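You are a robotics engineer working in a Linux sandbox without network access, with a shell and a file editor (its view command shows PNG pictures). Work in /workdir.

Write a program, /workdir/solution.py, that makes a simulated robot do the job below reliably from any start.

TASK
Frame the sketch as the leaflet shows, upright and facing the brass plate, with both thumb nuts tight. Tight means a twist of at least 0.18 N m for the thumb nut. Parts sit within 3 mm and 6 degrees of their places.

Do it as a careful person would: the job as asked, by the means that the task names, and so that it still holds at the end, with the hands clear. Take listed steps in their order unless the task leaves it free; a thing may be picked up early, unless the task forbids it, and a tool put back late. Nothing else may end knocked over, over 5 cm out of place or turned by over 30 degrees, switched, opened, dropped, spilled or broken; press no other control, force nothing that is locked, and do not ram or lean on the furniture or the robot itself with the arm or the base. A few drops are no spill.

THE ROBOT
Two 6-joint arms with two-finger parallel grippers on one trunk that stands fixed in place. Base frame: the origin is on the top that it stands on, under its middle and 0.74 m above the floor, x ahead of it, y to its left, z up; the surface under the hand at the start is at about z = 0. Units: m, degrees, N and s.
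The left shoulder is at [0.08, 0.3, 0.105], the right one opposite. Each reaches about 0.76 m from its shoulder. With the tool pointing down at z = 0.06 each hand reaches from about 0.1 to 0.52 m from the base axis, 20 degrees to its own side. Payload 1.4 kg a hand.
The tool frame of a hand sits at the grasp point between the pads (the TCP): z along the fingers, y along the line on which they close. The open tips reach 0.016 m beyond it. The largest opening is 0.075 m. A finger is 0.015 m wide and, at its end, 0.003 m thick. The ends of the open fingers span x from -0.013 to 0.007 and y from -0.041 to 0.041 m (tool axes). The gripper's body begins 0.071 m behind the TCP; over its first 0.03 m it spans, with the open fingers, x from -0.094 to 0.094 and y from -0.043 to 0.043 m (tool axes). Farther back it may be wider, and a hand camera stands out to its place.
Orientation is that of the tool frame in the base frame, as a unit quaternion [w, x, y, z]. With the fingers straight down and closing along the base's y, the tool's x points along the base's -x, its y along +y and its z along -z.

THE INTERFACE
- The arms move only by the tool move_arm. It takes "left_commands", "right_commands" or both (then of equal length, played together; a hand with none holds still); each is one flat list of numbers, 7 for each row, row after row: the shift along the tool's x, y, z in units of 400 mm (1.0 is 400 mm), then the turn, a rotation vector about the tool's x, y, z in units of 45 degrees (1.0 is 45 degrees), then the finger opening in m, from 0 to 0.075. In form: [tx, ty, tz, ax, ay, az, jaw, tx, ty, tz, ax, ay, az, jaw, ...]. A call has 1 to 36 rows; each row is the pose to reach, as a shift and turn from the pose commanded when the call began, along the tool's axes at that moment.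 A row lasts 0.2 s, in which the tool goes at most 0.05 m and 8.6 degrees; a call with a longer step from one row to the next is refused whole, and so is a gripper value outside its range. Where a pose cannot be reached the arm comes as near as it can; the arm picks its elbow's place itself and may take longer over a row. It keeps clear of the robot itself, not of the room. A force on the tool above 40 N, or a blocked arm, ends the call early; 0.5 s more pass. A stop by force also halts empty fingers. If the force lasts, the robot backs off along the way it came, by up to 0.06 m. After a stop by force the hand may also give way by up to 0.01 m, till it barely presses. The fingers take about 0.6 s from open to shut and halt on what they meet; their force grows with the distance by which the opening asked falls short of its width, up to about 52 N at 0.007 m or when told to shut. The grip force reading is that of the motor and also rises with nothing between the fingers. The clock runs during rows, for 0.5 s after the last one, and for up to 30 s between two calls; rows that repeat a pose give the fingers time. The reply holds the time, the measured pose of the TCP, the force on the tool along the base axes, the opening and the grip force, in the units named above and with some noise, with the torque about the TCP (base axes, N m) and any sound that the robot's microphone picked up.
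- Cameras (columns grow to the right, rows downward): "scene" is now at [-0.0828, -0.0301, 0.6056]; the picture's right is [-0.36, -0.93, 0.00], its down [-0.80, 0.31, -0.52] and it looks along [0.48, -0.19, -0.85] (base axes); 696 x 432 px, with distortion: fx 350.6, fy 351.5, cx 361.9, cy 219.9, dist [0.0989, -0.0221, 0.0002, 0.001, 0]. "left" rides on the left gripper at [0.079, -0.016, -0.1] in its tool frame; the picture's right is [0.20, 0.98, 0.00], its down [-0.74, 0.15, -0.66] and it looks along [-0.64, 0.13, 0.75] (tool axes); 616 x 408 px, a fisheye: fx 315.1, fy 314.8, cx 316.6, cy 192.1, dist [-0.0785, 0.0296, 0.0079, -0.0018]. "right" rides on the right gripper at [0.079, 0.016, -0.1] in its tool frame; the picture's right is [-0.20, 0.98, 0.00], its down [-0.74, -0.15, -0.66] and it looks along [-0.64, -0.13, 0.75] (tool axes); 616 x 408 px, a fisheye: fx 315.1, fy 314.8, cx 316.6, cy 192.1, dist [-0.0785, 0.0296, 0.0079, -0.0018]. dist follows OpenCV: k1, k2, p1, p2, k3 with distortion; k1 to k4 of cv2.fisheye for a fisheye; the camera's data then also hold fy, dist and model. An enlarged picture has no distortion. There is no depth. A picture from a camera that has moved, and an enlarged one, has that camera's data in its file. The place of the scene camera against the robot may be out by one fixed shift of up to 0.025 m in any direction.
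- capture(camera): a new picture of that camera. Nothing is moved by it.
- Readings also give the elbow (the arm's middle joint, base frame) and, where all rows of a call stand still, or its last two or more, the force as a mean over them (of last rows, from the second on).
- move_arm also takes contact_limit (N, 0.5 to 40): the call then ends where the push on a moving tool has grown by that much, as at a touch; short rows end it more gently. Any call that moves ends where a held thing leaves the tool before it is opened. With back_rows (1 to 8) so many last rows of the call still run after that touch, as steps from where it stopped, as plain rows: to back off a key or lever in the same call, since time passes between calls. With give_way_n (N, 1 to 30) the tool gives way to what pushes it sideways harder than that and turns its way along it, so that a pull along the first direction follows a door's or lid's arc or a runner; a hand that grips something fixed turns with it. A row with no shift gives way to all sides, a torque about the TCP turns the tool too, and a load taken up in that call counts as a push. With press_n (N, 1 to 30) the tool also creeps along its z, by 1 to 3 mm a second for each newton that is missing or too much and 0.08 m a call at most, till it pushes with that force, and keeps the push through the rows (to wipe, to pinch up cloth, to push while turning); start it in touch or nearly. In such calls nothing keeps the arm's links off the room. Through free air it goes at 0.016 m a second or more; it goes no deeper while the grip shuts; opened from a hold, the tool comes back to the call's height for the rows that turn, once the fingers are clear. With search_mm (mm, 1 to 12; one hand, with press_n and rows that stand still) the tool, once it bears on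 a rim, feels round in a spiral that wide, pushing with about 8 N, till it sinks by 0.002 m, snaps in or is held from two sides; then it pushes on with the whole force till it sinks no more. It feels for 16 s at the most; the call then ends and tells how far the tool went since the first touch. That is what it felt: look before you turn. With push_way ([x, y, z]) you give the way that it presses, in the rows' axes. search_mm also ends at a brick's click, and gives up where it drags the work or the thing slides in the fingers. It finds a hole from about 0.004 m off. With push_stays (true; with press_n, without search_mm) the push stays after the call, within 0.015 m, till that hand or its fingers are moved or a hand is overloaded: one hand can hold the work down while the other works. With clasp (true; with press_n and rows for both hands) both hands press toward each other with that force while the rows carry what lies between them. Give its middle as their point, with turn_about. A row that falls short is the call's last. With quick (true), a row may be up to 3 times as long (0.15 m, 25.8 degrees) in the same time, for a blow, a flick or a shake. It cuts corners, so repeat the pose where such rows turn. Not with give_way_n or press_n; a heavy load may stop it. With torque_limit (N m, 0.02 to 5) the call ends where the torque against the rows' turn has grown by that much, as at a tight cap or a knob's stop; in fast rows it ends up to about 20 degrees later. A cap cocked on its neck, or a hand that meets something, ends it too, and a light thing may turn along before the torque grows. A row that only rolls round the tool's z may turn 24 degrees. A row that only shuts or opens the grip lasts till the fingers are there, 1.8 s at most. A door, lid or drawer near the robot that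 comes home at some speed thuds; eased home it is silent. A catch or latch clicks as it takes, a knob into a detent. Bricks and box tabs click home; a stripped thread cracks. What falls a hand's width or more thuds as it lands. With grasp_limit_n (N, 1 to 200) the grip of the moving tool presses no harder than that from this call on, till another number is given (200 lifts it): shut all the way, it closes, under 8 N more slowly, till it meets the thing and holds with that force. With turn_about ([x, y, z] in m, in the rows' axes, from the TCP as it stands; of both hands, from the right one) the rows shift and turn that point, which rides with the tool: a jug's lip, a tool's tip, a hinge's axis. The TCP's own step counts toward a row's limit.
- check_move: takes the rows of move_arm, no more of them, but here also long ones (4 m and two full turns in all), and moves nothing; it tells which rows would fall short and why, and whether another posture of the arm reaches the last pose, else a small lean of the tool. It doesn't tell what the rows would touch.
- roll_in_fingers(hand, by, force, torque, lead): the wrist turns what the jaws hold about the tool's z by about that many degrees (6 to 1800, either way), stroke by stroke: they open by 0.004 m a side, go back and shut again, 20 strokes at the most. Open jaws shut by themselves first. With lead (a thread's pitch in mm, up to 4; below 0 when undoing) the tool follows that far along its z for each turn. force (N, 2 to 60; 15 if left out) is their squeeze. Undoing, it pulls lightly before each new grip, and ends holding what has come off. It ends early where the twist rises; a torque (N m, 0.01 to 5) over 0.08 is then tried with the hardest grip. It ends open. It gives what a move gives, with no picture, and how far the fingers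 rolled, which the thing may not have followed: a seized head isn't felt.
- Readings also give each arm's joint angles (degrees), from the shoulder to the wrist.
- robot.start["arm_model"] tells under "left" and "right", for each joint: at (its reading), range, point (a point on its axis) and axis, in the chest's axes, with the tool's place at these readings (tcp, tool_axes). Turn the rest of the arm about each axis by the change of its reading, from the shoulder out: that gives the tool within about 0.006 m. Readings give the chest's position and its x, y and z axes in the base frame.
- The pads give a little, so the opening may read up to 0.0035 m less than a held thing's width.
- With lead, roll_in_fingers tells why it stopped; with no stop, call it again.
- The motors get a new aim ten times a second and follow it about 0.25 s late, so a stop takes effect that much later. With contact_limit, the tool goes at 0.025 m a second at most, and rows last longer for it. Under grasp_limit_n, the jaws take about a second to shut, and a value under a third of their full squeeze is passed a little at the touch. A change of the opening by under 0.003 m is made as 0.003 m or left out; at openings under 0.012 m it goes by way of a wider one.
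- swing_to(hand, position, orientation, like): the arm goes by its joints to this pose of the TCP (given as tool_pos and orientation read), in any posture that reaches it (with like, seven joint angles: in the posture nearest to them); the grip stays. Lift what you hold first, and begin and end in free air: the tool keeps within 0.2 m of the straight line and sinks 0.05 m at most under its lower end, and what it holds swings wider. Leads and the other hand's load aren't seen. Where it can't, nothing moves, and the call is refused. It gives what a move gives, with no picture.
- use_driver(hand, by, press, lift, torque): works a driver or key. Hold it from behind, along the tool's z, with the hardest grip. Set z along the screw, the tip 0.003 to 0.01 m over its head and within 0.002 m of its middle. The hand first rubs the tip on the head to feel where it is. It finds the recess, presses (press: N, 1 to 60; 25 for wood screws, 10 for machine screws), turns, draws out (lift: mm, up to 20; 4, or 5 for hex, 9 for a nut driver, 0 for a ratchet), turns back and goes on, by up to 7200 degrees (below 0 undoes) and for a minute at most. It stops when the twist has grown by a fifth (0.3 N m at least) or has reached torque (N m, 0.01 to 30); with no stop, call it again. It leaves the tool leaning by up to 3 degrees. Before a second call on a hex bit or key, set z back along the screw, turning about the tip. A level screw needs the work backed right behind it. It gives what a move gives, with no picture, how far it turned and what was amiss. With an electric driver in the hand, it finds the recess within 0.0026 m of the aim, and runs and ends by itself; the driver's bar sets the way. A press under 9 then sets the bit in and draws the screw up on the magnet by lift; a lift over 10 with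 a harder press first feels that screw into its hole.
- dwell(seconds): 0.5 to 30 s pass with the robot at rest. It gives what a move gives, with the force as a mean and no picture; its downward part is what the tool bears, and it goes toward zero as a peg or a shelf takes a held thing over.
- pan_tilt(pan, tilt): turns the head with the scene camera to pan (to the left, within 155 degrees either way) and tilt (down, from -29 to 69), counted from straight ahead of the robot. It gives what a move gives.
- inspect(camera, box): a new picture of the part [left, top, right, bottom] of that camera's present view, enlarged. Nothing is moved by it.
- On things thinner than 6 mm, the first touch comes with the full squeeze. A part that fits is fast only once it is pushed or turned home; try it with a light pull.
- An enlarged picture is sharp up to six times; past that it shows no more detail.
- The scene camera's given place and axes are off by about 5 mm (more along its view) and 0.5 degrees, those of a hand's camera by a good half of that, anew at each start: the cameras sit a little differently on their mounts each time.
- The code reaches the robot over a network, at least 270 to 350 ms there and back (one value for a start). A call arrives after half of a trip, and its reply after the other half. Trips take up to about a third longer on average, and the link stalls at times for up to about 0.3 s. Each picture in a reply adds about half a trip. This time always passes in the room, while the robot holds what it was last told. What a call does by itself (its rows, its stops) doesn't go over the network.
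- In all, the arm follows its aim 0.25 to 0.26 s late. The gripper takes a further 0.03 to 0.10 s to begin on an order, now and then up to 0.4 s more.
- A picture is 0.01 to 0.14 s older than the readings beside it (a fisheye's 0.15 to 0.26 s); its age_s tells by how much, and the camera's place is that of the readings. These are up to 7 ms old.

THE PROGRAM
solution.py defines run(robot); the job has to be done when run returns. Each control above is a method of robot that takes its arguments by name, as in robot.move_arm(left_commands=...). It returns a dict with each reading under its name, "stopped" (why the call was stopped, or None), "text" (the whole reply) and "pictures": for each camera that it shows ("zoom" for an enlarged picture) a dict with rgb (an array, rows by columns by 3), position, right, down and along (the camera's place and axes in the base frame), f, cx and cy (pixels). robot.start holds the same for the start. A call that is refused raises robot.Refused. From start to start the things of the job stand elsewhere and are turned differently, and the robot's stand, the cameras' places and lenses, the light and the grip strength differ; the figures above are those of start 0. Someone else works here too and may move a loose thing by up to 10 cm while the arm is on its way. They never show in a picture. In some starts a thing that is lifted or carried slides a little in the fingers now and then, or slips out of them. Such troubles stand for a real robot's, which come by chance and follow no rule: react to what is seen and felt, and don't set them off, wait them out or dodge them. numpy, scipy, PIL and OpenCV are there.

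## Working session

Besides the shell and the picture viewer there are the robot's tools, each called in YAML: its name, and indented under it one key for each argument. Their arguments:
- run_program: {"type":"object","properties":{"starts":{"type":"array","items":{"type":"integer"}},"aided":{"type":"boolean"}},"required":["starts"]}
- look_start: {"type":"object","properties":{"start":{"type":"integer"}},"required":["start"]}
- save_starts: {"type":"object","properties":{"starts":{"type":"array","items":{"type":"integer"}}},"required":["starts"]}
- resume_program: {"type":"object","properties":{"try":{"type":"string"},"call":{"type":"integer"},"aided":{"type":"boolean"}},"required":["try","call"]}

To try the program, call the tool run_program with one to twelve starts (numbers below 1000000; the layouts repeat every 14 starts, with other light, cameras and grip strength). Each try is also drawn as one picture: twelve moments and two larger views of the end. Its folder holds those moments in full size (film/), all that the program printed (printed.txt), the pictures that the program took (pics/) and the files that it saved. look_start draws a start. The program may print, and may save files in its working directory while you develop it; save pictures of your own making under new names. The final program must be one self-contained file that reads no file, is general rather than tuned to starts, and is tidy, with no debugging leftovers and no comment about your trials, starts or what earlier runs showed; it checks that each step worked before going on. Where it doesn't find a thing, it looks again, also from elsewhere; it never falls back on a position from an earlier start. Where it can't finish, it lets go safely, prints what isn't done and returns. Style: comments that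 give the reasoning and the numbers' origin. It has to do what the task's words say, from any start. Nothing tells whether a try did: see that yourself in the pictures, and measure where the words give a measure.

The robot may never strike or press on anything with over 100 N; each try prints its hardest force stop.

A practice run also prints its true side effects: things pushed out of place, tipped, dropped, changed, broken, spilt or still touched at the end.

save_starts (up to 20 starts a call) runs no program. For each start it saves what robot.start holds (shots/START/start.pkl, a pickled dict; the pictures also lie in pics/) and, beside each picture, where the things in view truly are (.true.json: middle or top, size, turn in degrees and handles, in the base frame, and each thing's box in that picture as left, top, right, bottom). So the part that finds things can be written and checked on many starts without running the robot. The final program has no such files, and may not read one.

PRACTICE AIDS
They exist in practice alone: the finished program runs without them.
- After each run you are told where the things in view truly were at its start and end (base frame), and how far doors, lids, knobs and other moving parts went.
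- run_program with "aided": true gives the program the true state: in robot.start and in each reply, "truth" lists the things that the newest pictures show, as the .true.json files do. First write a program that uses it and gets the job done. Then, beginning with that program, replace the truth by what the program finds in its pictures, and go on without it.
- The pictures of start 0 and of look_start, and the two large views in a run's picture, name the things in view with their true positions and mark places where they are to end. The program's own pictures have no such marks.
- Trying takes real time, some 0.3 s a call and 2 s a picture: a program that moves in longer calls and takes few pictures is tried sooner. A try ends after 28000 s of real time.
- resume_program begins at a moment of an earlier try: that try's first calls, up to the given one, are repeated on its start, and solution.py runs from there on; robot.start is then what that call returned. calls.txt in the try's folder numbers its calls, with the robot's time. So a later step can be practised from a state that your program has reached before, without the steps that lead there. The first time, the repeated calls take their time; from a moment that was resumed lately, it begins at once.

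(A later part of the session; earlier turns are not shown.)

run_program:
  starts: [6,7,9,11,12,13]
  aided: true

```text
start 6: the program ran to its end; ended at 1706 s after 760 calls; force stops 0; side effects: none; picture: runs/042_start6/film.png
truly, at the start (base frame, m): frame base middle [0.202, -0.179, 0.073], turned -87.0 degrees; frame side middle [0.219, -0.386, 0.051], turned 120.0 degrees; frame side middle [0.282, -0.356, 0.051], turned -87.0 degrees; ball and cone sketch middle [0.37, -0.124, 0.053], turned -93.0 degrees; window mount middle [0.33, -0.122, 0.053], turned -93.0 degrees; acrylic pane middle [0.29, -0.12, 0.053], turned -93.0 degrees; top rail middle [0.231, 0.046, 0.007], turned -162.0 degrees; thumb nut middle [0.363, -0.361, 0.009], turned 43.0 degrees; thumb nut middle [0.096, -0.126, 0.009], turned -74.0 degrees; manikin chest middle [0.301, 0.26, 0.05], turned -90.0 degrees; manikin thigh middle [0.301, 0.375, 0.05], turned -90.0 degrees; framing leaflet middle [0.551, -0.222, 0.133], turned -97.0 degrees; manikin forearm middle [0.231, 0.297, 0.052], turned -90.0 degrees; manikin shin middle [0.238, 0.375, 0.05], turned -90.0 degrees; manikin forearm middle [0.231, 0.227, 0.052], turned -90.0 degrees; peg board middle [0.233, 0.3, 0.021], turned -90.0 degrees
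truly, at the end (base frame, m): frame base middle [0.189, -0.046, 0.073], turned -97.0 degrees; frame side middle [0.18, -0.121, 0.067], turned -97.0 degrees; frame side middle [0.199, 0.03, 0.067], turned 83.0 degrees; ball and cone sketch middle [0.2, -0.048, 0.068], turned -97.0 degrees; window mount middle [0.189, -0.045, 0.068], turned -97.0 degrees; acrylic pane middle [0.178, -0.044, 0.068], turned -97.0 degrees; top rail middle [0.189, -0.046, 0.125], turned -97.0 degrees; thumb nut middle [0.199, 0.033, 0.141], turned 96.0 degrees; thumb nut middle [0.18, -0.124, 0.141], turned -135.0 degrees; manikin chest middle [0.301, 0.26, 0.05], turned -90.0 degrees; manikin thigh middle [0.301, 0.375, 0.05], turned -90.0 degrees; manikin forearm middle [0.231, 0.297, 0.052], turned -90.0 degrees; manikin shin middle [0.238, 0.375, 0.05], turned -90.0 degrees; manikin forearm middle [0.231, 0.227, 0.052], turned -90.0 degrees; peg board middle [0.233, 0.3, 0.021], turned -90.0 degrees; manikin leaflet middle [0.519, 0.49, 0.133], turned -90.0 degrees

start 7: the program ran to its end; ended at 1560 s after 858 calls; force stops 0; side effects: none; picture: runs/042_start7/film.png
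truly, at the start (base frame, m): frame base middle [0.128, -0.119, 0.073], turned 2.0 degrees; frame side middle [0.241, -0.263, 0.051], turned 152.0 degrees; frame side middle [0.42, -0.328, 0.051], turned 4.0 degrees; ball and cone sketch middle [0.434, -0.106, 0.053], turned -108.0 degrees; window mount middle [0.396, -0.093, 0.053], turned -108.0 degrees; acrylic pane middle [0.358, -0.081, 0.053], turned -108.0 degrees; top rail middle [0.342, 0.107, 0.007], turned -41.0 degrees; thumb nut middle [0.27, -0.136, 0.009], turned -8.0 degrees; manikin chest middle [0.351, 0.31, 0.05], turned -90.0 degrees; manikin forearm middle [0.281, 0.277, 0.052], turned -90.0 degrees; manikin forearm middle [0.281, 0.347, 0.052], turned -90.0 degrees; manikin thigh middle [0.351, 0.425, 0.05], turned -90.0 degrees; peg board middle [0.283, 0.35, 0.021], turned -90.0 degrees; manikin shin middle [0.288, 0.425, 0.05], turned -90.0 degrees; manikin upper arm middle [0.213, 0.313, 0.033], turned -90.0 degrees; sheet rack middle [0.394, -0.093, 0.012], turned -108.0 degrees
truly, at the end (base frame, m): frame base middle [0.159, -0.015, 0.073], turned -85.0 degrees; frame side middle [0.165, -0.09, 0.067], turned -86.0 degrees; frame side middle [0.153, 0.061, 0.067], turned 96.0 degrees; ball and cone sketch middle [0.171, -0.014, 0.068], turned -85.0 degrees; window mount middle [0.16, -0.014, 0.068], turned -85.0 degrees; acrylic pane middle [0.148, -0.015, 0.068], turned -85.0 degrees; top rail middle [0.159, -0.015, 0.125], turned -85.0 degrees; thumb nut middle [0.153, 0.064, 0.141], turned 18.0 degrees; thumb nut middle [0.166, -0.093, 0.141], turned 56.0 degrees; manikin chest middle [0.351, 0.31, 0.05], turned -90.0 degrees; manikin forearm middle [0.281, 0.277, 0.052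], turned -90.0 degrees; manikin forearm middle [0.281, 0.347, 0.052], turned -90.0 degrees; manikin thigh middle [0.351, 0.425, 0.05], turned -90.0 degrees; peg board middle [0.283, 0.35, 0.021], turned -90.0 degrees; manikin shin middle [0.288, 0.425, 0.05], turned -90.0 degrees; manikin upper arm middle [0.213, 0.313, 0.033], turned -90.0 degrees

start 9: the program ran to its end; ended at 219 s after 135 calls; force stops 0; side effects: fr base is still touched; picture: runs/042_start9/film.png
truly, at the start (base frame, m): frame base middle [0.098, -0.477, 0.073], turned -154.0 degrees; frame side middle [0.227, -0.316, 0.051], turned -16.0 degrees; frame side middle [0.405, -0.376, 0.051], turned 152.0 degrees; ball and cone sketch middle [0.431, -0.246, 0.053], turned -84.0 degrees; window mount middle [0.391, -0.25, 0.053], turned -84.0 degrees; acrylic pane middle [0.352, -0.254, 0.053], turned -84.0 degrees; top rail middle [0.263, -0.06, 0.007], turned 52.0 degrees; thumb nut middle [0.285, -0.249, 0.009], turned 156.0 degrees; thumb nut middle [0.284, -0.392, 0.009], turned 85.0 degrees; manikin thigh middle [0.351, 0.325, 0.05], turned -90.0 degrees; manikin chest middle [0.351, 0.21, 0.05], turned -90.0 degrees; sheet rack middle [0.389, -0.25, 0.012], turned -84.0 degrees; manikin shin middle [0.288, 0.325, 0.05], turned -90.0 degrees; manikin forearm middle [0.281, 0.247, 0.052], turned -90.0 degrees; peg board middle [0.283, 0.25, 0.021], turned -90.0 degrees; manikin forearm middle [0.281, 0.177, 0.052], turned -90.0 degrees
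truly, at the end (base frame, m): frame base middle [0.133, -0.048, 0.115], turned 0.0 degrees; frame side middle [0.166, -0.312, 0.012], turned -21.0 degrees; frame side middle [0.405, -0.376, 0.051], turned 152.0 degrees; ball and cone sketch middle [0.431, -0.246, 0.053], turned -84.0 degrees; window mount middle [0.391, -0.25, 0.053], turned -84.0 degrees; acrylic pane middle [0.352, -0.254, 0.053], turned -84.0 degrees; top rail middle [0.263, -0.06, 0.007], turned 52.0 degrees; thumb nut middle [0.285, -0.249, 0.009], turned 156.0 degrees; thumb nut middle [0.284, -0.392, 0.009], turned 85.0 degrees; manikin thigh middle [0.351, 0.325, 0.05], turned -90.0 degrees; manikin chest middle [0.351, 0.21, 0.05], turned -90.0 degrees; manikin shin middle [0.288, 0.325, 0.05], turned -90.0 degrees; manikin forearm middle [0.281, 0.247, 0.052], turned -90.0 degrees; peg board middle [0.283, 0.25, 0.021], turned -90.0 degrees; manikin forearm middle [0.281, 0.177, 0.052], turned -90.0 degrees; manikin upper arm middle [0.213, 0.213, 0.033], turned -90.0 degrees

start 11: the program ran to its end; ended at 4085 s after 1707 calls; force stops 1, the hardest at 42 N; side effects: none; picture: runs/042_start11/film.png
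truly, at the start (base frame, m): frame base middle [0.384, -0.453, 0.073], turned -105.0 degrees; frame side middle [0.249, -0.407, 0.051], turned 87.0 degrees; frame side middle [0.171, -0.445, 0.051], turned 64.0 degrees; ball and cone sketch middle [0.415, -0.197, 0.053], turned -107.0 degrees; window mount middle [0.382, -0.186, 0.053], turned -107.0 degrees; acrylic pane middle [0.344, -0.175, 0.053], turned -107.0 degrees; top rail middle [0.131, -0.124, 0.007], turned 21.0 degrees; thumb nut middle [0.216, -0.243, 0.009], turned 114.0 degrees; thumb nut middle [0.27, -0.493, 0.009], turned 30.0 degrees; manikin thigh middle [0.351, 0.325, 0.05], turned -90.0 degrees; manikin chest middle [0.351, 0.21, 0.05], turned -90.0 degrees; manikin shin middle [0.288, 0.325, 0.05], turned -90.0 degrees; manikin forearm middle [0.281, 0.247, 0.052], turned -90.0 degrees; peg board middle [0.283, 0.25, 0.021], turned -90.0 degrees; manikin forearm middle [0.281, 0.177, 0.052], turned -90.0 degrees; manikin upper arm middle [0.213, 0.213, 0.033], turned -90.0 degrees
truly, at the end (base frame, m): frame base middle [0.258, -0.103, 0.073], turned -119.0 degrees; frame side middle [0.295, -0.036, 0.067], turned 61.0 degrees; frame side middle [0.221, -0.169, 0.067], turned -119.0 degrees; ball and cone sketch middle [0.267, -0.108, 0.068], turned -119.0 degrees; window mount middle [0.258, -0.102, 0.068], turned -119.0 degrees; acrylic pane middle [0.248, -0.098, 0.068], turned -119.0 degrees; top rail middle [0.258, -0.103, 0.125], turned 61.0 degrees; thumb nut middle [0.361, -0.208, 0.034], turned 152.0 degrees; thumb nut middle [0.296, -0.034, 0.141], turned 103.0 degrees; manikin thigh middle [0.351, 0.325, 0.05], turned -90.0 degrees; manikin chest middle [0.351, 0.21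, 0.05], turned -90.0 degrees; manikin shin middle [0.288, 0.325, 0.05], turned -90.0 degrees; manikin forearm middle [0.281, 0.247, 0.052], turned -90.0 degrees; peg board middle [0.283, 0.25, 0.021], turned -90.0 degrees; manikin forearm middle [0.281, 0.177, 0.052], turned -90.0 degrees; sheet rack middle [0.308, -0.199, 0.023], turned -122.0 degrees

start 12: the program ran to its end; ended at 1642 s after 696 calls; force stops 0; side effects: none; picture: runs/042_start12/film.png
truly, at the start (base frame, m): frame base middle [0.201, -0.204, 0.073], turned -89.0 degrees; frame side middle [0.221, -0.051, 0.051], turned 113.0 degrees; frame side middle [0.108, -0.141, 0.051], turned -176.0 degrees; ball and cone sketch middle [0.377, -0.148, 0.053], turned -93.0 degrees; window mount middle [0.337, -0.147, 0.053], turned -93.0 degrees; acrylic pane middle [0.297, -0.145, 0.053], turned -93.0 degrees; top rail middle [0.168, 0.085, 0.007], turned 21.0 degrees; thumb nut middle [0.356, -0.273, 0.009], turned -49.0 degrees; thumb nut middle [0.26, -0.418, 0.009], turned 142.0 degrees; manikin chest middle [0.301, 0.26, 0.05], turned -90.0 degrees; manikin thigh middle [0.301, 0.375, 0.05], turned -90.0 degrees; manikin forearm middle [0.231, 0.297, 0.052], turned -90.0 degrees; manikin shin middle [0.238, 0.375, 0.05], turned -90.0 degrees; manikin forearm middle [0.231, 0.227, 0.052], turned -90.0 degrees; sheet rack middle [0.335, -0.147, 0.012], turned -93.0 degrees; peg board middle [0.233, 0.3, 0.021], turned -90.0 degrees
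truly, at the end (base frame, m): frame base middle [0.206, -0.083, 0.073], turned -92.0 degrees; frame side middle [0.208, -0.007, 0.067], turned 89.0 degrees; frame side middle [0.203, -0.159, 0.067], turned -91.0 degrees; ball and cone sketch middle [0.216, -0.083, 0.068], turned -92.0 degrees; window mount middle [0.206, -0.083, 0.068], turned -92.0 degrees; acrylic pane middle [0.194, -0.082, 0.068], turned -92.0 degrees; top rail middle [0.205, -0.083, 0.125], turned 88.0 degrees; thumb nut middle [0.203, -0.162, 0.141], turned -8.0 degrees; thumb nut middle [0.208, -0.004, 0.141], turned -122.0 degrees; manikin chest middle [0.301, 0.26, 0.05], turned -90.0 degrees; manikin thigh middle [0.301, 0.375, 0.05], turned -90.0 degrees; manikin forearm middle [0.231, 0.297, 0.052], turned -90.0 degrees; manikin shin middle [0.238, 0.375, 0.05], turned -90.0 degrees; manikin forearm middle [0.231, 0.227, 0.052], turned -90.0 degrees; peg board middle [0.233, 0.3, 0.021], turned -90.0 degrees; manikin leaflet middle [0.519, 0.49, 0.133], turned -90.0 degrees

start 13: the program ran to its end; ended at 1533 s after 663 calls; force stops 0; side effects: none; picture: runs/042_start13/film.png
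truly, at the start (base frame, m): frame base middle [0.19, -0.1, 0.073], turned -99.0 degrees; frame side middle [0.329, -0.316, 0.051], turned -21.0 degrees; frame side middle [0.389, -0.367, 0.051], turned -34.0 degrees; ball and cone sketch middle [0.384, -0.115, 0.053], turned -73.0 degrees; window mount middle [0.346, -0.126, 0.053], turned -73.0 degrees; acrylic pane middle [0.308, -0.138, 0.053], turned -73.0 degrees; top rail middle [0.247, 0.132, 0.007], turned 163.0 degrees; thumb nut middle [0.1, -0.073, 0.009], turned 51.0 degrees; thumb nut middle [0.281, -0.276, 0.009], turned 174.0 degrees; manikin chest middle [0.301, 0.36, 0.05], turned -90.0 degrees; framing leaflet middle [0.552, -0.213, 0.133], turned -88.0 degrees; manikin forearm middle [0.231, 0.327, 0.052], turned -90.0 degrees; manikin forearm middle [0.231, 0.397, 0.052], turned -90.0 degrees; sheet rack middle [0.344, -0.127, 0.012], turned -73.0 degrees; manikin thigh middle [0.301, 0.475, 0.05], turned -90.0 degrees; peg board middle [0.233, 0.4, 0.021], turned -90.0 degrees
truly, at the end (base frame, m): frame base middle [0.193, -0.048, 0.073], turned -97.0 degrees; frame side middle [0.203, 0.027, 0.067], turned 84.0 degrees; frame side middle [0.184, -0.124, 0.067], turned -98.0 degrees; ball and cone sketch middle [0.205, -0.049, 0.068], turned -97.0 degrees; window mount middle [0.193, -0.048, 0.068], turned -97.0 degrees; acrylic pane middle [0.183, -0.047, 0.068], turned -97.0 degrees; top rail middle [0.193, -0.048, 0.125], turned -97.0 degrees; thumb nut middle [0.203, 0.03, 0.141], turned 33.0 degrees; thumb nut middle [0.184, -0.127, 0.141], turned -127.0 degrees; manikin chest middle [0.301, 0.36, 0.05], turned -90.0 degrees; manikin forearm middle [0.231, 0.327, 0.052], turned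 -90.0 degrees; manikin forearm middle [0.231, 0.397, 0.052], turned -90.0 degrees; manikin thigh middle [0.301, 0.475, 0.05], turned -90.0 degrees; peg board middle [0.233, 0.4, 0.021], turned -90.0 degrees; sheet rack middle [0.344, -0.127, 0.012], turned -73.0 degrees; manikin shin middle [0.238, 0.475, 0.05], turned -90.0 degrees
```

```bash
cd /workdir; dev/sm 042 170 24
```

```text
== 042_start11: 24 122 246 316 356 396 788 858 940 1100  [1706 2217s]  
      4 [479 550s] TROUBLE the pane isn't in the fingers as it was
      1 [757 1320s] TROUBLE the pane doesn't go in
      1 [1143 1744s] move_arm | stopped in row 11 (right hand): the force on the tool passed its limit at 42 N (the readings are from after the stop); the commanded pose is now t
      1 [1143 1744s] TROUBLE stopped in row 11 (right hand): the force on the tool passed its limit at 42 N (the readings are from after the stop); the commanded pose is now the 
      6 [1193 1786s] TROUBLE the fingers didn't get down to the thumb nut
      1 [1695 2204s] TROUBLE the thumb nut doesn't go in
      1 [1695 2204s] UNFINISHED too many setbacks
== 042_start12: 22 60 132 193 234 263 309 356 388 514 563  [694 872s] DON
      1 [694 872s] DONE
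== 042_start13: 21 43 97 149 182 212 251 295 340 473 539  [662 851s] DON
      1 [662 851s] DONE
== 042_start6: 22 90 172 230 280 311 341 368 424 571 620  [758 905s] DON
      1 [758 905s] DONE
== 042_start7: 22 44 161 257 287 317 348 388 495 632 733  [857 838s] DON
      1 [857 838s] DONE
== 042_start9: 41  [135 190s]    
      8 [59 111s] TROUBLE the base isn't in the fingers as it was
      1 [111 163s] UNFINISHED too many setbacks
```

View /workdir/runs/042_start9/film.png

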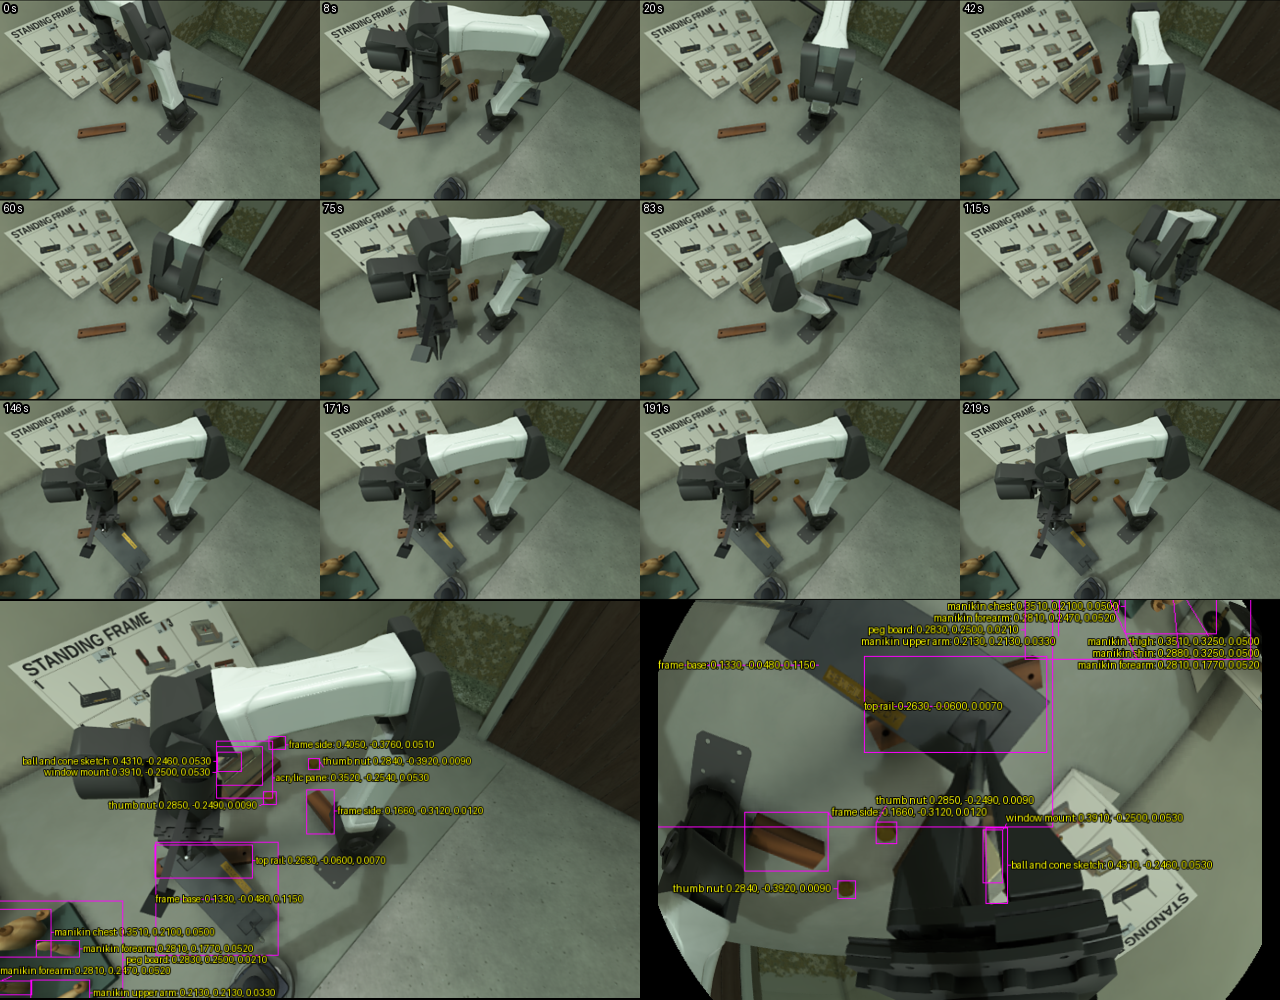

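```bash
cd /workdir && sed -n '/CHECKPOINT survey/,$p' runs/042_start9/log.txt | cut -c1-170 | head -40; grep -E "^\[41 " runs/042_start9/log.txt | grep " at " ; sed -n 55,62p runs/042_start9/calls.txt | cut -c1-150
```

```text
[41 70s] CHECKPOINT survey
[41 70s] STEP base
[42 71s]    see scene base True n378 q0.87 s4 c0.84 [ 2.  -1.9  1. ] [-0.  -0.1  0.2]
[43 72s]    see scene top rail True n399 q0.93 s1 c1.00 [-0.1 -0.   0.1] [ 0. -0.  0.]
[43 77s] site 16.2 24.9 8.7 [166.7 -19.6   0. ] [  -0.   -0. -126.] 0
[47 96s] asked base 4 4 0.7593204126811707
[47 96s] plan 4.4204688353867425 [ 79.   0. 100.] [-127.3  127.3    0. ] None
[49 98s]    see right base True n393 q0.89 s3 c0.71 [-0.6 -3.8 -0.1] [-0.2 -0.   0.1]
[50 99s] down [ 0.3 -0.4  1.4] [-0.2 -0.  -0.3]
[51 100s]    see right base True n393 q0.91 s1 c0.64 [-0.2 -0.3  0.2] [-0.   0.  -0.2]
[52 101s] width 0.0051 58.8
[54 103s]    see right base True n371 q0.93 s5 c0.68 [ 1.   0.  -1.4] [ 0.  -1.  -0.3]
[57 109s]    WIDER right base ['q0.14 n378', 'q0.14 n370']
[57 109s]    see right base False n370 q0.14 s19 c0.32 [ -0.4 -18.7   1.3] [-0.6 -0.7 13.1]
[58 110s]    WIDER right base ['q0.13 n374', 'q0.16 n380']
[58 110s]    see right base False n380 q0.16 s44 c0.16 [  3.4  98.6 -11.2] [  3.1  -0.7 -54.6]
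[59 111s]    WIDER right base ['q0.20 n168', 'q0.20 n203']
[59 111s]    see right base False n203 q0.20 s29 c0.01 [ -1.  166.8  18.6] [ 49.4  -0.7 -19.6]
[59 111s] TROUBLE the base isn't in the fingers as it was
[61 114s]    WIDER scene side ['q0.11 n397', 'q0.14 n395']
[61 114s]    see scene side False n395 q0.14 s14 c0.10 [-4.2 -6.4 -1.9] [ 0.1 -0.7  0.4]
[62 115s]    WIDER scene side ['q0.15 n394', 'q0.18 n393']
[62 115s]    see scene side False n393 q0.18 s31 c0.48 [-26.9 -10.5  -1.8] [-0.2 -1.2  4.1]
[63 116s]    see scene thumb nut True n150 q0.86 s0 c1.00 [-0. -0.  0.] [ 0.  -0.  -1.7]
[64 116s]    see scene thumb nut True n155 q0.83 s2 c1.00 [1.6 0.4 0. ] [-0.  -0.  -1.1]
[65 117s]    WIDER right base ['q0.22 n241', 'q0.22 n200']
[65 117s]    see right base False n200 q0.22 s28 c0.00 [  0.2 167.5  17.1] [ 44.3   0.3 -17.9]
[66 119s]    WIDER right base ['q0.22 n185', 'q0.26 n186']
[66 119s]    see right base False n186 q0.26 s36 c0.00 [ -1.2 207.   -6. ] [ 55.1   0.5 -22.1]
[67 120s]    WIDER right base ['q0.13 n206', 'q0.26 n184']
[67 120s]    see right base False n184 q0.26 s29 c0.00 [ -0.5 197.7   5.8] [37.3  0.2 -0.7]
[67 120s] TROUBLE the base isn't in the fingers as it was
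[69 122s]    see scene rack True n248 q0.90 s0 c0.25 [ 0. -0. -0.] [ 0.  0. -0.]
[70 123s]    see scene thumb nut True n149 q0.86 s0 c1.00 [-0. -0.  0.] [-0.  -0.  -1.6]
[71 123s]    see scene thumb nut True n156 q0.82 s1 c1.00 [-0.1 -0.   0. ] [-0.  -0.  -0.4]
[72 124s]    WIDER right base ['q0.24 n188', 'q0.27 n189']
[72 124s]    see right base False n189 q0.27 s30 c0.00 [ -1.  203.7   3. ] [38.6  0.2 -0.7]
[73 126s]    WIDER right base ['q0.30 n136', 'q0.28 n152']
[73 126s]    see right base False n152 q0.28 s28 c0.00 [ -0.2 209.2  -3.6] [52.2  0.3  1.1]
[74 127s]    WIDER right base ['q0.28 n137', 'q0.27 n181']
[41 70s]    at base [  92.3 -475.2   10. ] yaw -153.5 up [-0. -0.  1.]
[41 70s]    at rack [ 379.9 -244.7   12. ] yaw -83.9 up [ 0. -0.  1.]
[41 70s]    at top rail [252.  -55.7   7. ] yaw 52.8 up [ 0. -0.  1.]
[41 70s]    at side [ 218.8 -308.6   51. ] yaw -15.7 up [0. 0. 1.]
[41 70s]    at side [ 396.7 -371.    51. ] yaw 152.7 up [-0.  0.  1.]
[41 70s]    at thumb nut [ 276.1 -245.2    9. ] yaw 38.9 up [-0.  0.  1.]
[41 70s]    at thumb nut [ 275.4 -385.5    9. ] yaw 39.2 up [ 0. -0.  1.]
[41 70s]    at sketch [ 422.1 -240.2   52.9] yaw -83.9 up [ 0.   -0.05  1.  ]
[41 70s]    at mount [ 382.4 -244.5   52.9] yaw -83.9 up [ 0.   -0.05  1.  ]
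[41 70s]    at pane [ 342.6 -248.7   52.9] yaw -83.9 up [ 0.   -0.05  1.  ]
55 129.0 s move_arm
56 130.4 s move_arm
57 130.7 s inspect
58 131.7 s inspect
59 132.6 s inspect
60 137.0 s move_arm
61 137.3 s inspect
62 138.2 s inspect
```

```bash
cd /workdir && sed -n '/STEP pane/,$p' runs/042_start11/log.txt | grep -v "see .* -$" | cut -c1-150 | head -70
```

```text
[396 345s] STEP pane
[397 345s]    see scene base True n312 q0.86 s0 c0.79 [ 0. -0.  0.] [ 0. -0. -0.]
[398 346s]    see scene top rail True n400 q0.92 s0 c1.00 [ 0. -0.  0.] [-0.  0. -0.]
[399 347s]    see scene thumb nut True n159 q0.80 s0 c1.00 [0. 0. 0.] [-0.   0.   0.2]
[400 347s]    see scene thumb nut True n153 q0.82 s0 c1.00 [-0.  0.  0.] [ 0.  -0.   0.9]
[400 347s] asked pane 0 0 0.16483408280581813
[400 347s] plan 0.238672758706716 [ 0.  0. 96.] [-174.7    0.    43.5] None
[402 349s]    see right pane True n266 q0.91 s8 c1.00 [0.3 0.8 0. ] [ 7.1 -0.  -0.1]
[404 350s] down [ 2.1 -0.   0.6] [0.2 0.4 0.1]
[405 351s]    see right pane True n276 q0.83 s1 c1.00 [-0.5 -0.6  0.5] [-0.1  0.1  0.2]
[406 352s] width 0.0018 52.7
[408 354s]    see right pane True n274 q0.87 s3 c1.00 [-4.9  0.9  1.6] [0.5 2.2 0.3]
[410 357s]    see scene base True n312 q0.85 s0 c0.76 [ 0. -0.  0.] [ 0. -0. -0.]
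[411 358s]    WIDER right side ['q0.20 n253', 'q0.28 n233']
[411 358s]    see right side False n233 q0.28 s20 c0.68 [-0.8 -5.4 -0.3] [-3.5 -0.1 -0.6]
[411 359s]    WIDER right base ['q0.32 n183', 'q0.33 n183']
[411 359s]    see right base False n183 q0.33 s9 c1.00 [ 7.4 -0.1 -5. ] [ 0.  -0.3  0. ]
[411 359s]    see right pane True n272 q0.76 s7 c1.00 [ 2.4 -0.6 -1.7] [-0.4 -1.6 -0.1]
[412 360s]    WIDER scene side ['q0.54 n254', 'q0.69 n221']
[412 360s]    see scene side True n221 q0.69 s2 c1.00 [-0.1 -0.6 -1.9] [ 0.6  0.3 -0. ]
[412 360s]    WIDER scene side ['q0.28 n265', 'q0.37 n223']
[412 360s]    see scene side False n223 q0.37 s0 c1.00 [ 0.1 -0.3  0. ] [-0.1  0.3 -0.4]
[412 360s]    WIDER scene base ['q0.58 n63', 'q0.62 n74']
[412 360s]    see scene base True n74 q0.62 s1 c1.00 [ 0.3 -1.   1.6] [ 0.2  0.  -0.1]
[412 360s]    see scene pane True n348 q0.77 s4 c1.00 [ 2.  -0.4  1.8] [-0.  -0.3 -0.2]
[414 366s]   settled [-7.21 -8.09 11.7 ] [-7.1 -7.6 15.2] [-0.8  2.9 -0.4] [ 0.1   1.07  1.22 -0.26  1.65 -1.17]
[415 371s]   settled [-14.37  -2.99   8.67] [-14.2  -4.3  13.4] [-0.1  3.9  1.1] [ 0.04  2.09  2.11  0.76  2.5  -1.24]
[416 375s]   settled [-18.55  -1.06   5.47] [-18.3  -2.8  10.5] [-0.2  4.1  1.4] [ 0.02  2.5   2.5   2.5   2.5  -1.18]
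[418 380s]   settled [-20.08  -0.17   4.08] [-19.9  -2.5   9.1] [-0.   4.1  1.9] [-0.24  2.5   2.5   2.5   2.5  -0.82]
[419 381s]    WIDER right side ['q0.18 n271', 'q0.15 n325']
[419 381s]    see right side False n325 q0.15 s5 c0.84 [-1.6  4.8 -2.6] [-0.7  0.3 -0.1]
[419 381s]    WIDER right base ['q0.34 n61', 'q0.32 n22']
[419 381s]    see right base False n22 q0.32 s27 c1.00 [ 4.8 -9.  -6.1] [ 1.7 -0.7  1.4]
[419 381s]    WIDER right pane ['q0.45 n267', 'q0.57 n273']
[419 381s]    see right pane True n273 q0.57 s16 c1.00 [4.2 2.1 4.3] [ 1.  -5.4  0.7]
[420 383s]    WIDER scene side ['q0.26 n263', 'q0.40 n209']
[420 383s]    see scene side False n209 q0.40 s2 c1.00 [ 0.8 -0.3 -0.9] [ 0.5 -0.1  0.8]
[420 383s]    WIDER scene side ['q0.38 n237', 'q0.43 n188']
[420 383s]    see scene side False n188 q0.43 s2 c1.00 [-0.   1.8  1.4] [-0.4  0.4 -0.1]
[420 383s]    see scene base True n39 q0.71 s0 c1.00 [ 0. -0.  0.] [ 0. -0. -0.]
[420 383s]    WIDER scene pane ['q0.28 n343', 'q0.37 n335']
[420 383s]    see scene pane False n335 q0.37 s29 c1.00 [12.5 -0.2  3.1] [-0.1 -8.4  1.5]
[420 383s]   watched [-20.08  -0.17   4.08] [-19.9  -2.5   9.1] [-0.   4.1  1.9] [3.74 1.27 2.85 0.29 1.54 0.3 ]
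[421 387s]   settled [-21.84   0.14   4.24] [-21.6  -1.5   9.7] [-0.3  4.4  1.4] [-0.22  2.5   2.5   2.5   2.5  -0.8 ]
[422 391s]   settled [-22.92   1.03   4.78] [-22.6  -0.8  10.7] [0.  4.8 1.5] [-0.2   2.5   2.5   2.5   2.5  -0.75]
[423 395s]   settled [-24.19   1.35   4.56] [-23.9  -0.3  10.3] [0.2 4.7 1.3] [-0.43  2.5   2.5   2.5   2.5  -0.81]
[424 399s]   settled [-24.83   2.12   4.6 ] [-24.5   0.7  10.7] [0.1 5.  1.2] [-0.37  2.5   2.5   2.5   2.5  -0.84]
[425 400s]    WIDER right side ['q0.12 n280', 'q0.27 n335']
[425 400s]    see right side False n335 q0.27 s14 c0.91 [-0.8  9.4 -0.3] [-0.4  0.1  0.4]
[425 400s]    see right base True n34 q0.49 s10 c1.00 [ 4.8  0.7 -3.4] [-0.2 -0.8 -0.3]
[425 401s]    WIDER right pane ['q0.57 n272', 'q0.65 n271']
[425 401s]    see right pane True n271 q0.65 s14 c1.00 [6.3 1.6 7.6] [ 0.8 -6.3  0.7]
[426 402s]    WIDER scene side ['q0.27 n210', 'q0.45 n199']
[426 402s]    see scene side False n199 q0.45 s2 c1.00 [-0.4 -0.3 -1. ] [0.6 0.7 0.8]
[426 402s]    WIDER scene side ['q0.30 n153', 'q0.63 n78']
[426 402s]    see scene side False n78 q0.63 s13 c1.00 [ 0.4 -5.1 -3.5] [1.4 0.1 0. ]
[426 402s]    see scene base True n28 q0.78 s0 c1.00 [ 0. -0.  0.] [-0. -0. -0.]
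[426 402s]    WIDER scene pane ['q0.28 n339', 'q0.59 n331']
[426 402s]    see scene pane False n331 q0.59 s30 c1.00 [ 7.4 -2.9 -4.3] [-0.7 -3.9  2. ]
[426 402s]   watched [-15.     3.41  20.8 ] [-15.    1.7  19.1] [ 0.6 -1.4  1.4] [1.51 1.25 1.52 0.26 0.46 0.28]
[428 408s]   settled [-27.91   3.58   8.45] [-27.5   1.9  15.5] [0.3 5.8 1.4] [-0.29  2.5   2.5   2.5   2.5  -1.21]
[429 412s]   settled [-29.26   4.37   7.81] [-28.9   2.4  15. ] [0.5 5.9 1.6] [-0.28  2.5   2.5   2.5   2.5  -1.49]
[430 416s]   settled [-29.94   5.75   7.99] [-29.5   3.2  15.4] [1.  6.1 2.1] [-0.29  2.5   2.5   2.5   2.5  -1.42]
[431 420s]   settled [-31.08   6.24   7.7 ] [-30.6   3.5  15.3] [0.9 6.2 2.2] [-0.28  2.5   2.5   2.5   2.5  -1.2 ]
[432 421s]    WIDER right side ['q0.15 n299', 'q0.27 n341']
[432 421s]    see right side False n341 q0.27 s9 c0.89 [-2.   7.5 -0.2] [-0.4  0.1  0.8]
[432 421s]    see right base True n41 q0.58 s14 c1.00 [-5.8  4.7  5.7] [ 0.8  1.1 -0.1]
[432 422s]    WIDER right pane ['q0.49 n240', 'q0.66 n234']
[432 422s]    see right pane True n234 q0.66 s26 c1.00 [11.1  0.7  1.5] [ 0.5 -8.6  0.3]
[433 423s]    WIDER scene side ['q0.28 n247', 'q0.50 n223']
```

```bash
cd /workdir && dev/v 042_start11 4 400 0402 0408 0411 0412 0420 && sed -n '/STEP mount/,/STEP pane/p' runs/042_start11/log.txt | grep -v "see .* -$" | cut -c1-150 | head -22; for r in runs/04[12]_start*; do echo $r $(grep -E "see right (sketch|mount|pane)" $r/log.txt | awk '!s[$5]++' | sed -E 's/.*see right ([a-z]+) .*\] \[ *([-0-9.]+) .*/\1 \2/' | tr '\n' ' '); done
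```

```text
13
[356 291s] STEP mount
[357 292s]    see scene base True n319 q0.86 s0 c0.84 [0. 0. 0.] [ 0.  0. -0.]
[358 293s]    WIDER scene rack ['q0.40 n273', 'q0.90 n233']
[358 293s]    see scene rack True n233 q0.90 s6 c0.13 [-0.5 -4.9 -0.1] [ 0.  -0.2 -0.1]
[359 293s]    see scene top rail True n399 q0.92 s0 c1.00 [ 0. -0.  0.] [-0.  0. -0.]
[360 294s]    see scene thumb nut True n160 q0.82 s0 c1.00 [0.  0.1 0. ] [-0.   0.   1.9]
[361 294s]    see scene thumb nut True n152 q0.80 s0 c1.00 [-0.  0.  0.] [0.  0.  1.2]
[361 294s] asked mount 0 0 1.9591990254786273
[361 294s] plan 2.041121724974592 [ 0.  0. 96.] [-174.7    0.    43.5] None
[363 296s]    see right mount True n300 q0.89 s1 c1.00 [ 1.3 -0.6 -0.6] [-2.2 -0.1  0. ]
[365 297s] down [-0.5  1.8  1.1] [-0.3  0.1  0.2]
[366 298s]    see right mount True n304 q0.87 s2 c1.00 [-1.  -0.7  0.4] [0.1 0.  0.2]
[367 298s] width 0.0018 53.0
[369 300s]    see right mount True n328 q0.91 s0 c1.00 [-0.2 -0.3 -0.7] [-0.3 -0.1 -0.1]
[371 303s]    see scene base True n319 q0.86 s0 c0.84 [0. 0. 0.] [0. 0. 0.]
[372 304s]    see right side True n259 q0.71 s3 c0.77 [ 0.5 -0.  -0.7] [-0.2  0.1  0.4]
[372 304s]    see right base True n105 q0.76 s5 c1.00 [-0.3 -0.2 -0.2] [-0.1  0.1  0. ]
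[372 305s]    see right mount True n326 q0.91 s4 c1.00 [ 0.7 -0.1 -5. ] [-0.1 -0.1  0. ]
[373 305s]    see scene side True n159 q0.89 s0 c1.00 [ 0.  0. -0.] [ 0. -0.  0.]
[373 305s]    see scene side True n184 q0.78 s1 c1.00 [-0. -0.  0.] [-0.  0. -0.]
[373 305s]    see scene base True n54 q0.80 s0 c1.00 [ 0. -0.  0.] [0. 0. 0.]
[373 305s]    see scene mount True n390 q0.78 s8 c1.00 [0.2 0.2 0.7] [ 0.2 -0.1  0.2]
runs/041_start10 sketch 6.1 mount 4.7 pane -1.9
runs/041_start2 sketch -0.5 mount -0.1 pane -0.6
runs/041_start3 sketch 0.4 mount -0.1 pane 0.1
runs/041_start4 sketch 0.3 mount -0. pane 0.1
runs/042_start11 sketch 7.9 mount -2.2 pane 7.1
runs/042_start12 sketch -0.6 mount 0.3 pane 0.2
runs/042_start13 sketch 0.1 mount 0.1 pane 0.2
runs/042_start6 sketch -0.6 mount 0.4 pane -0.1
runs/042_start7 sketch 0.3 mount 0.4 pane -0.1
runs/042_start9
```

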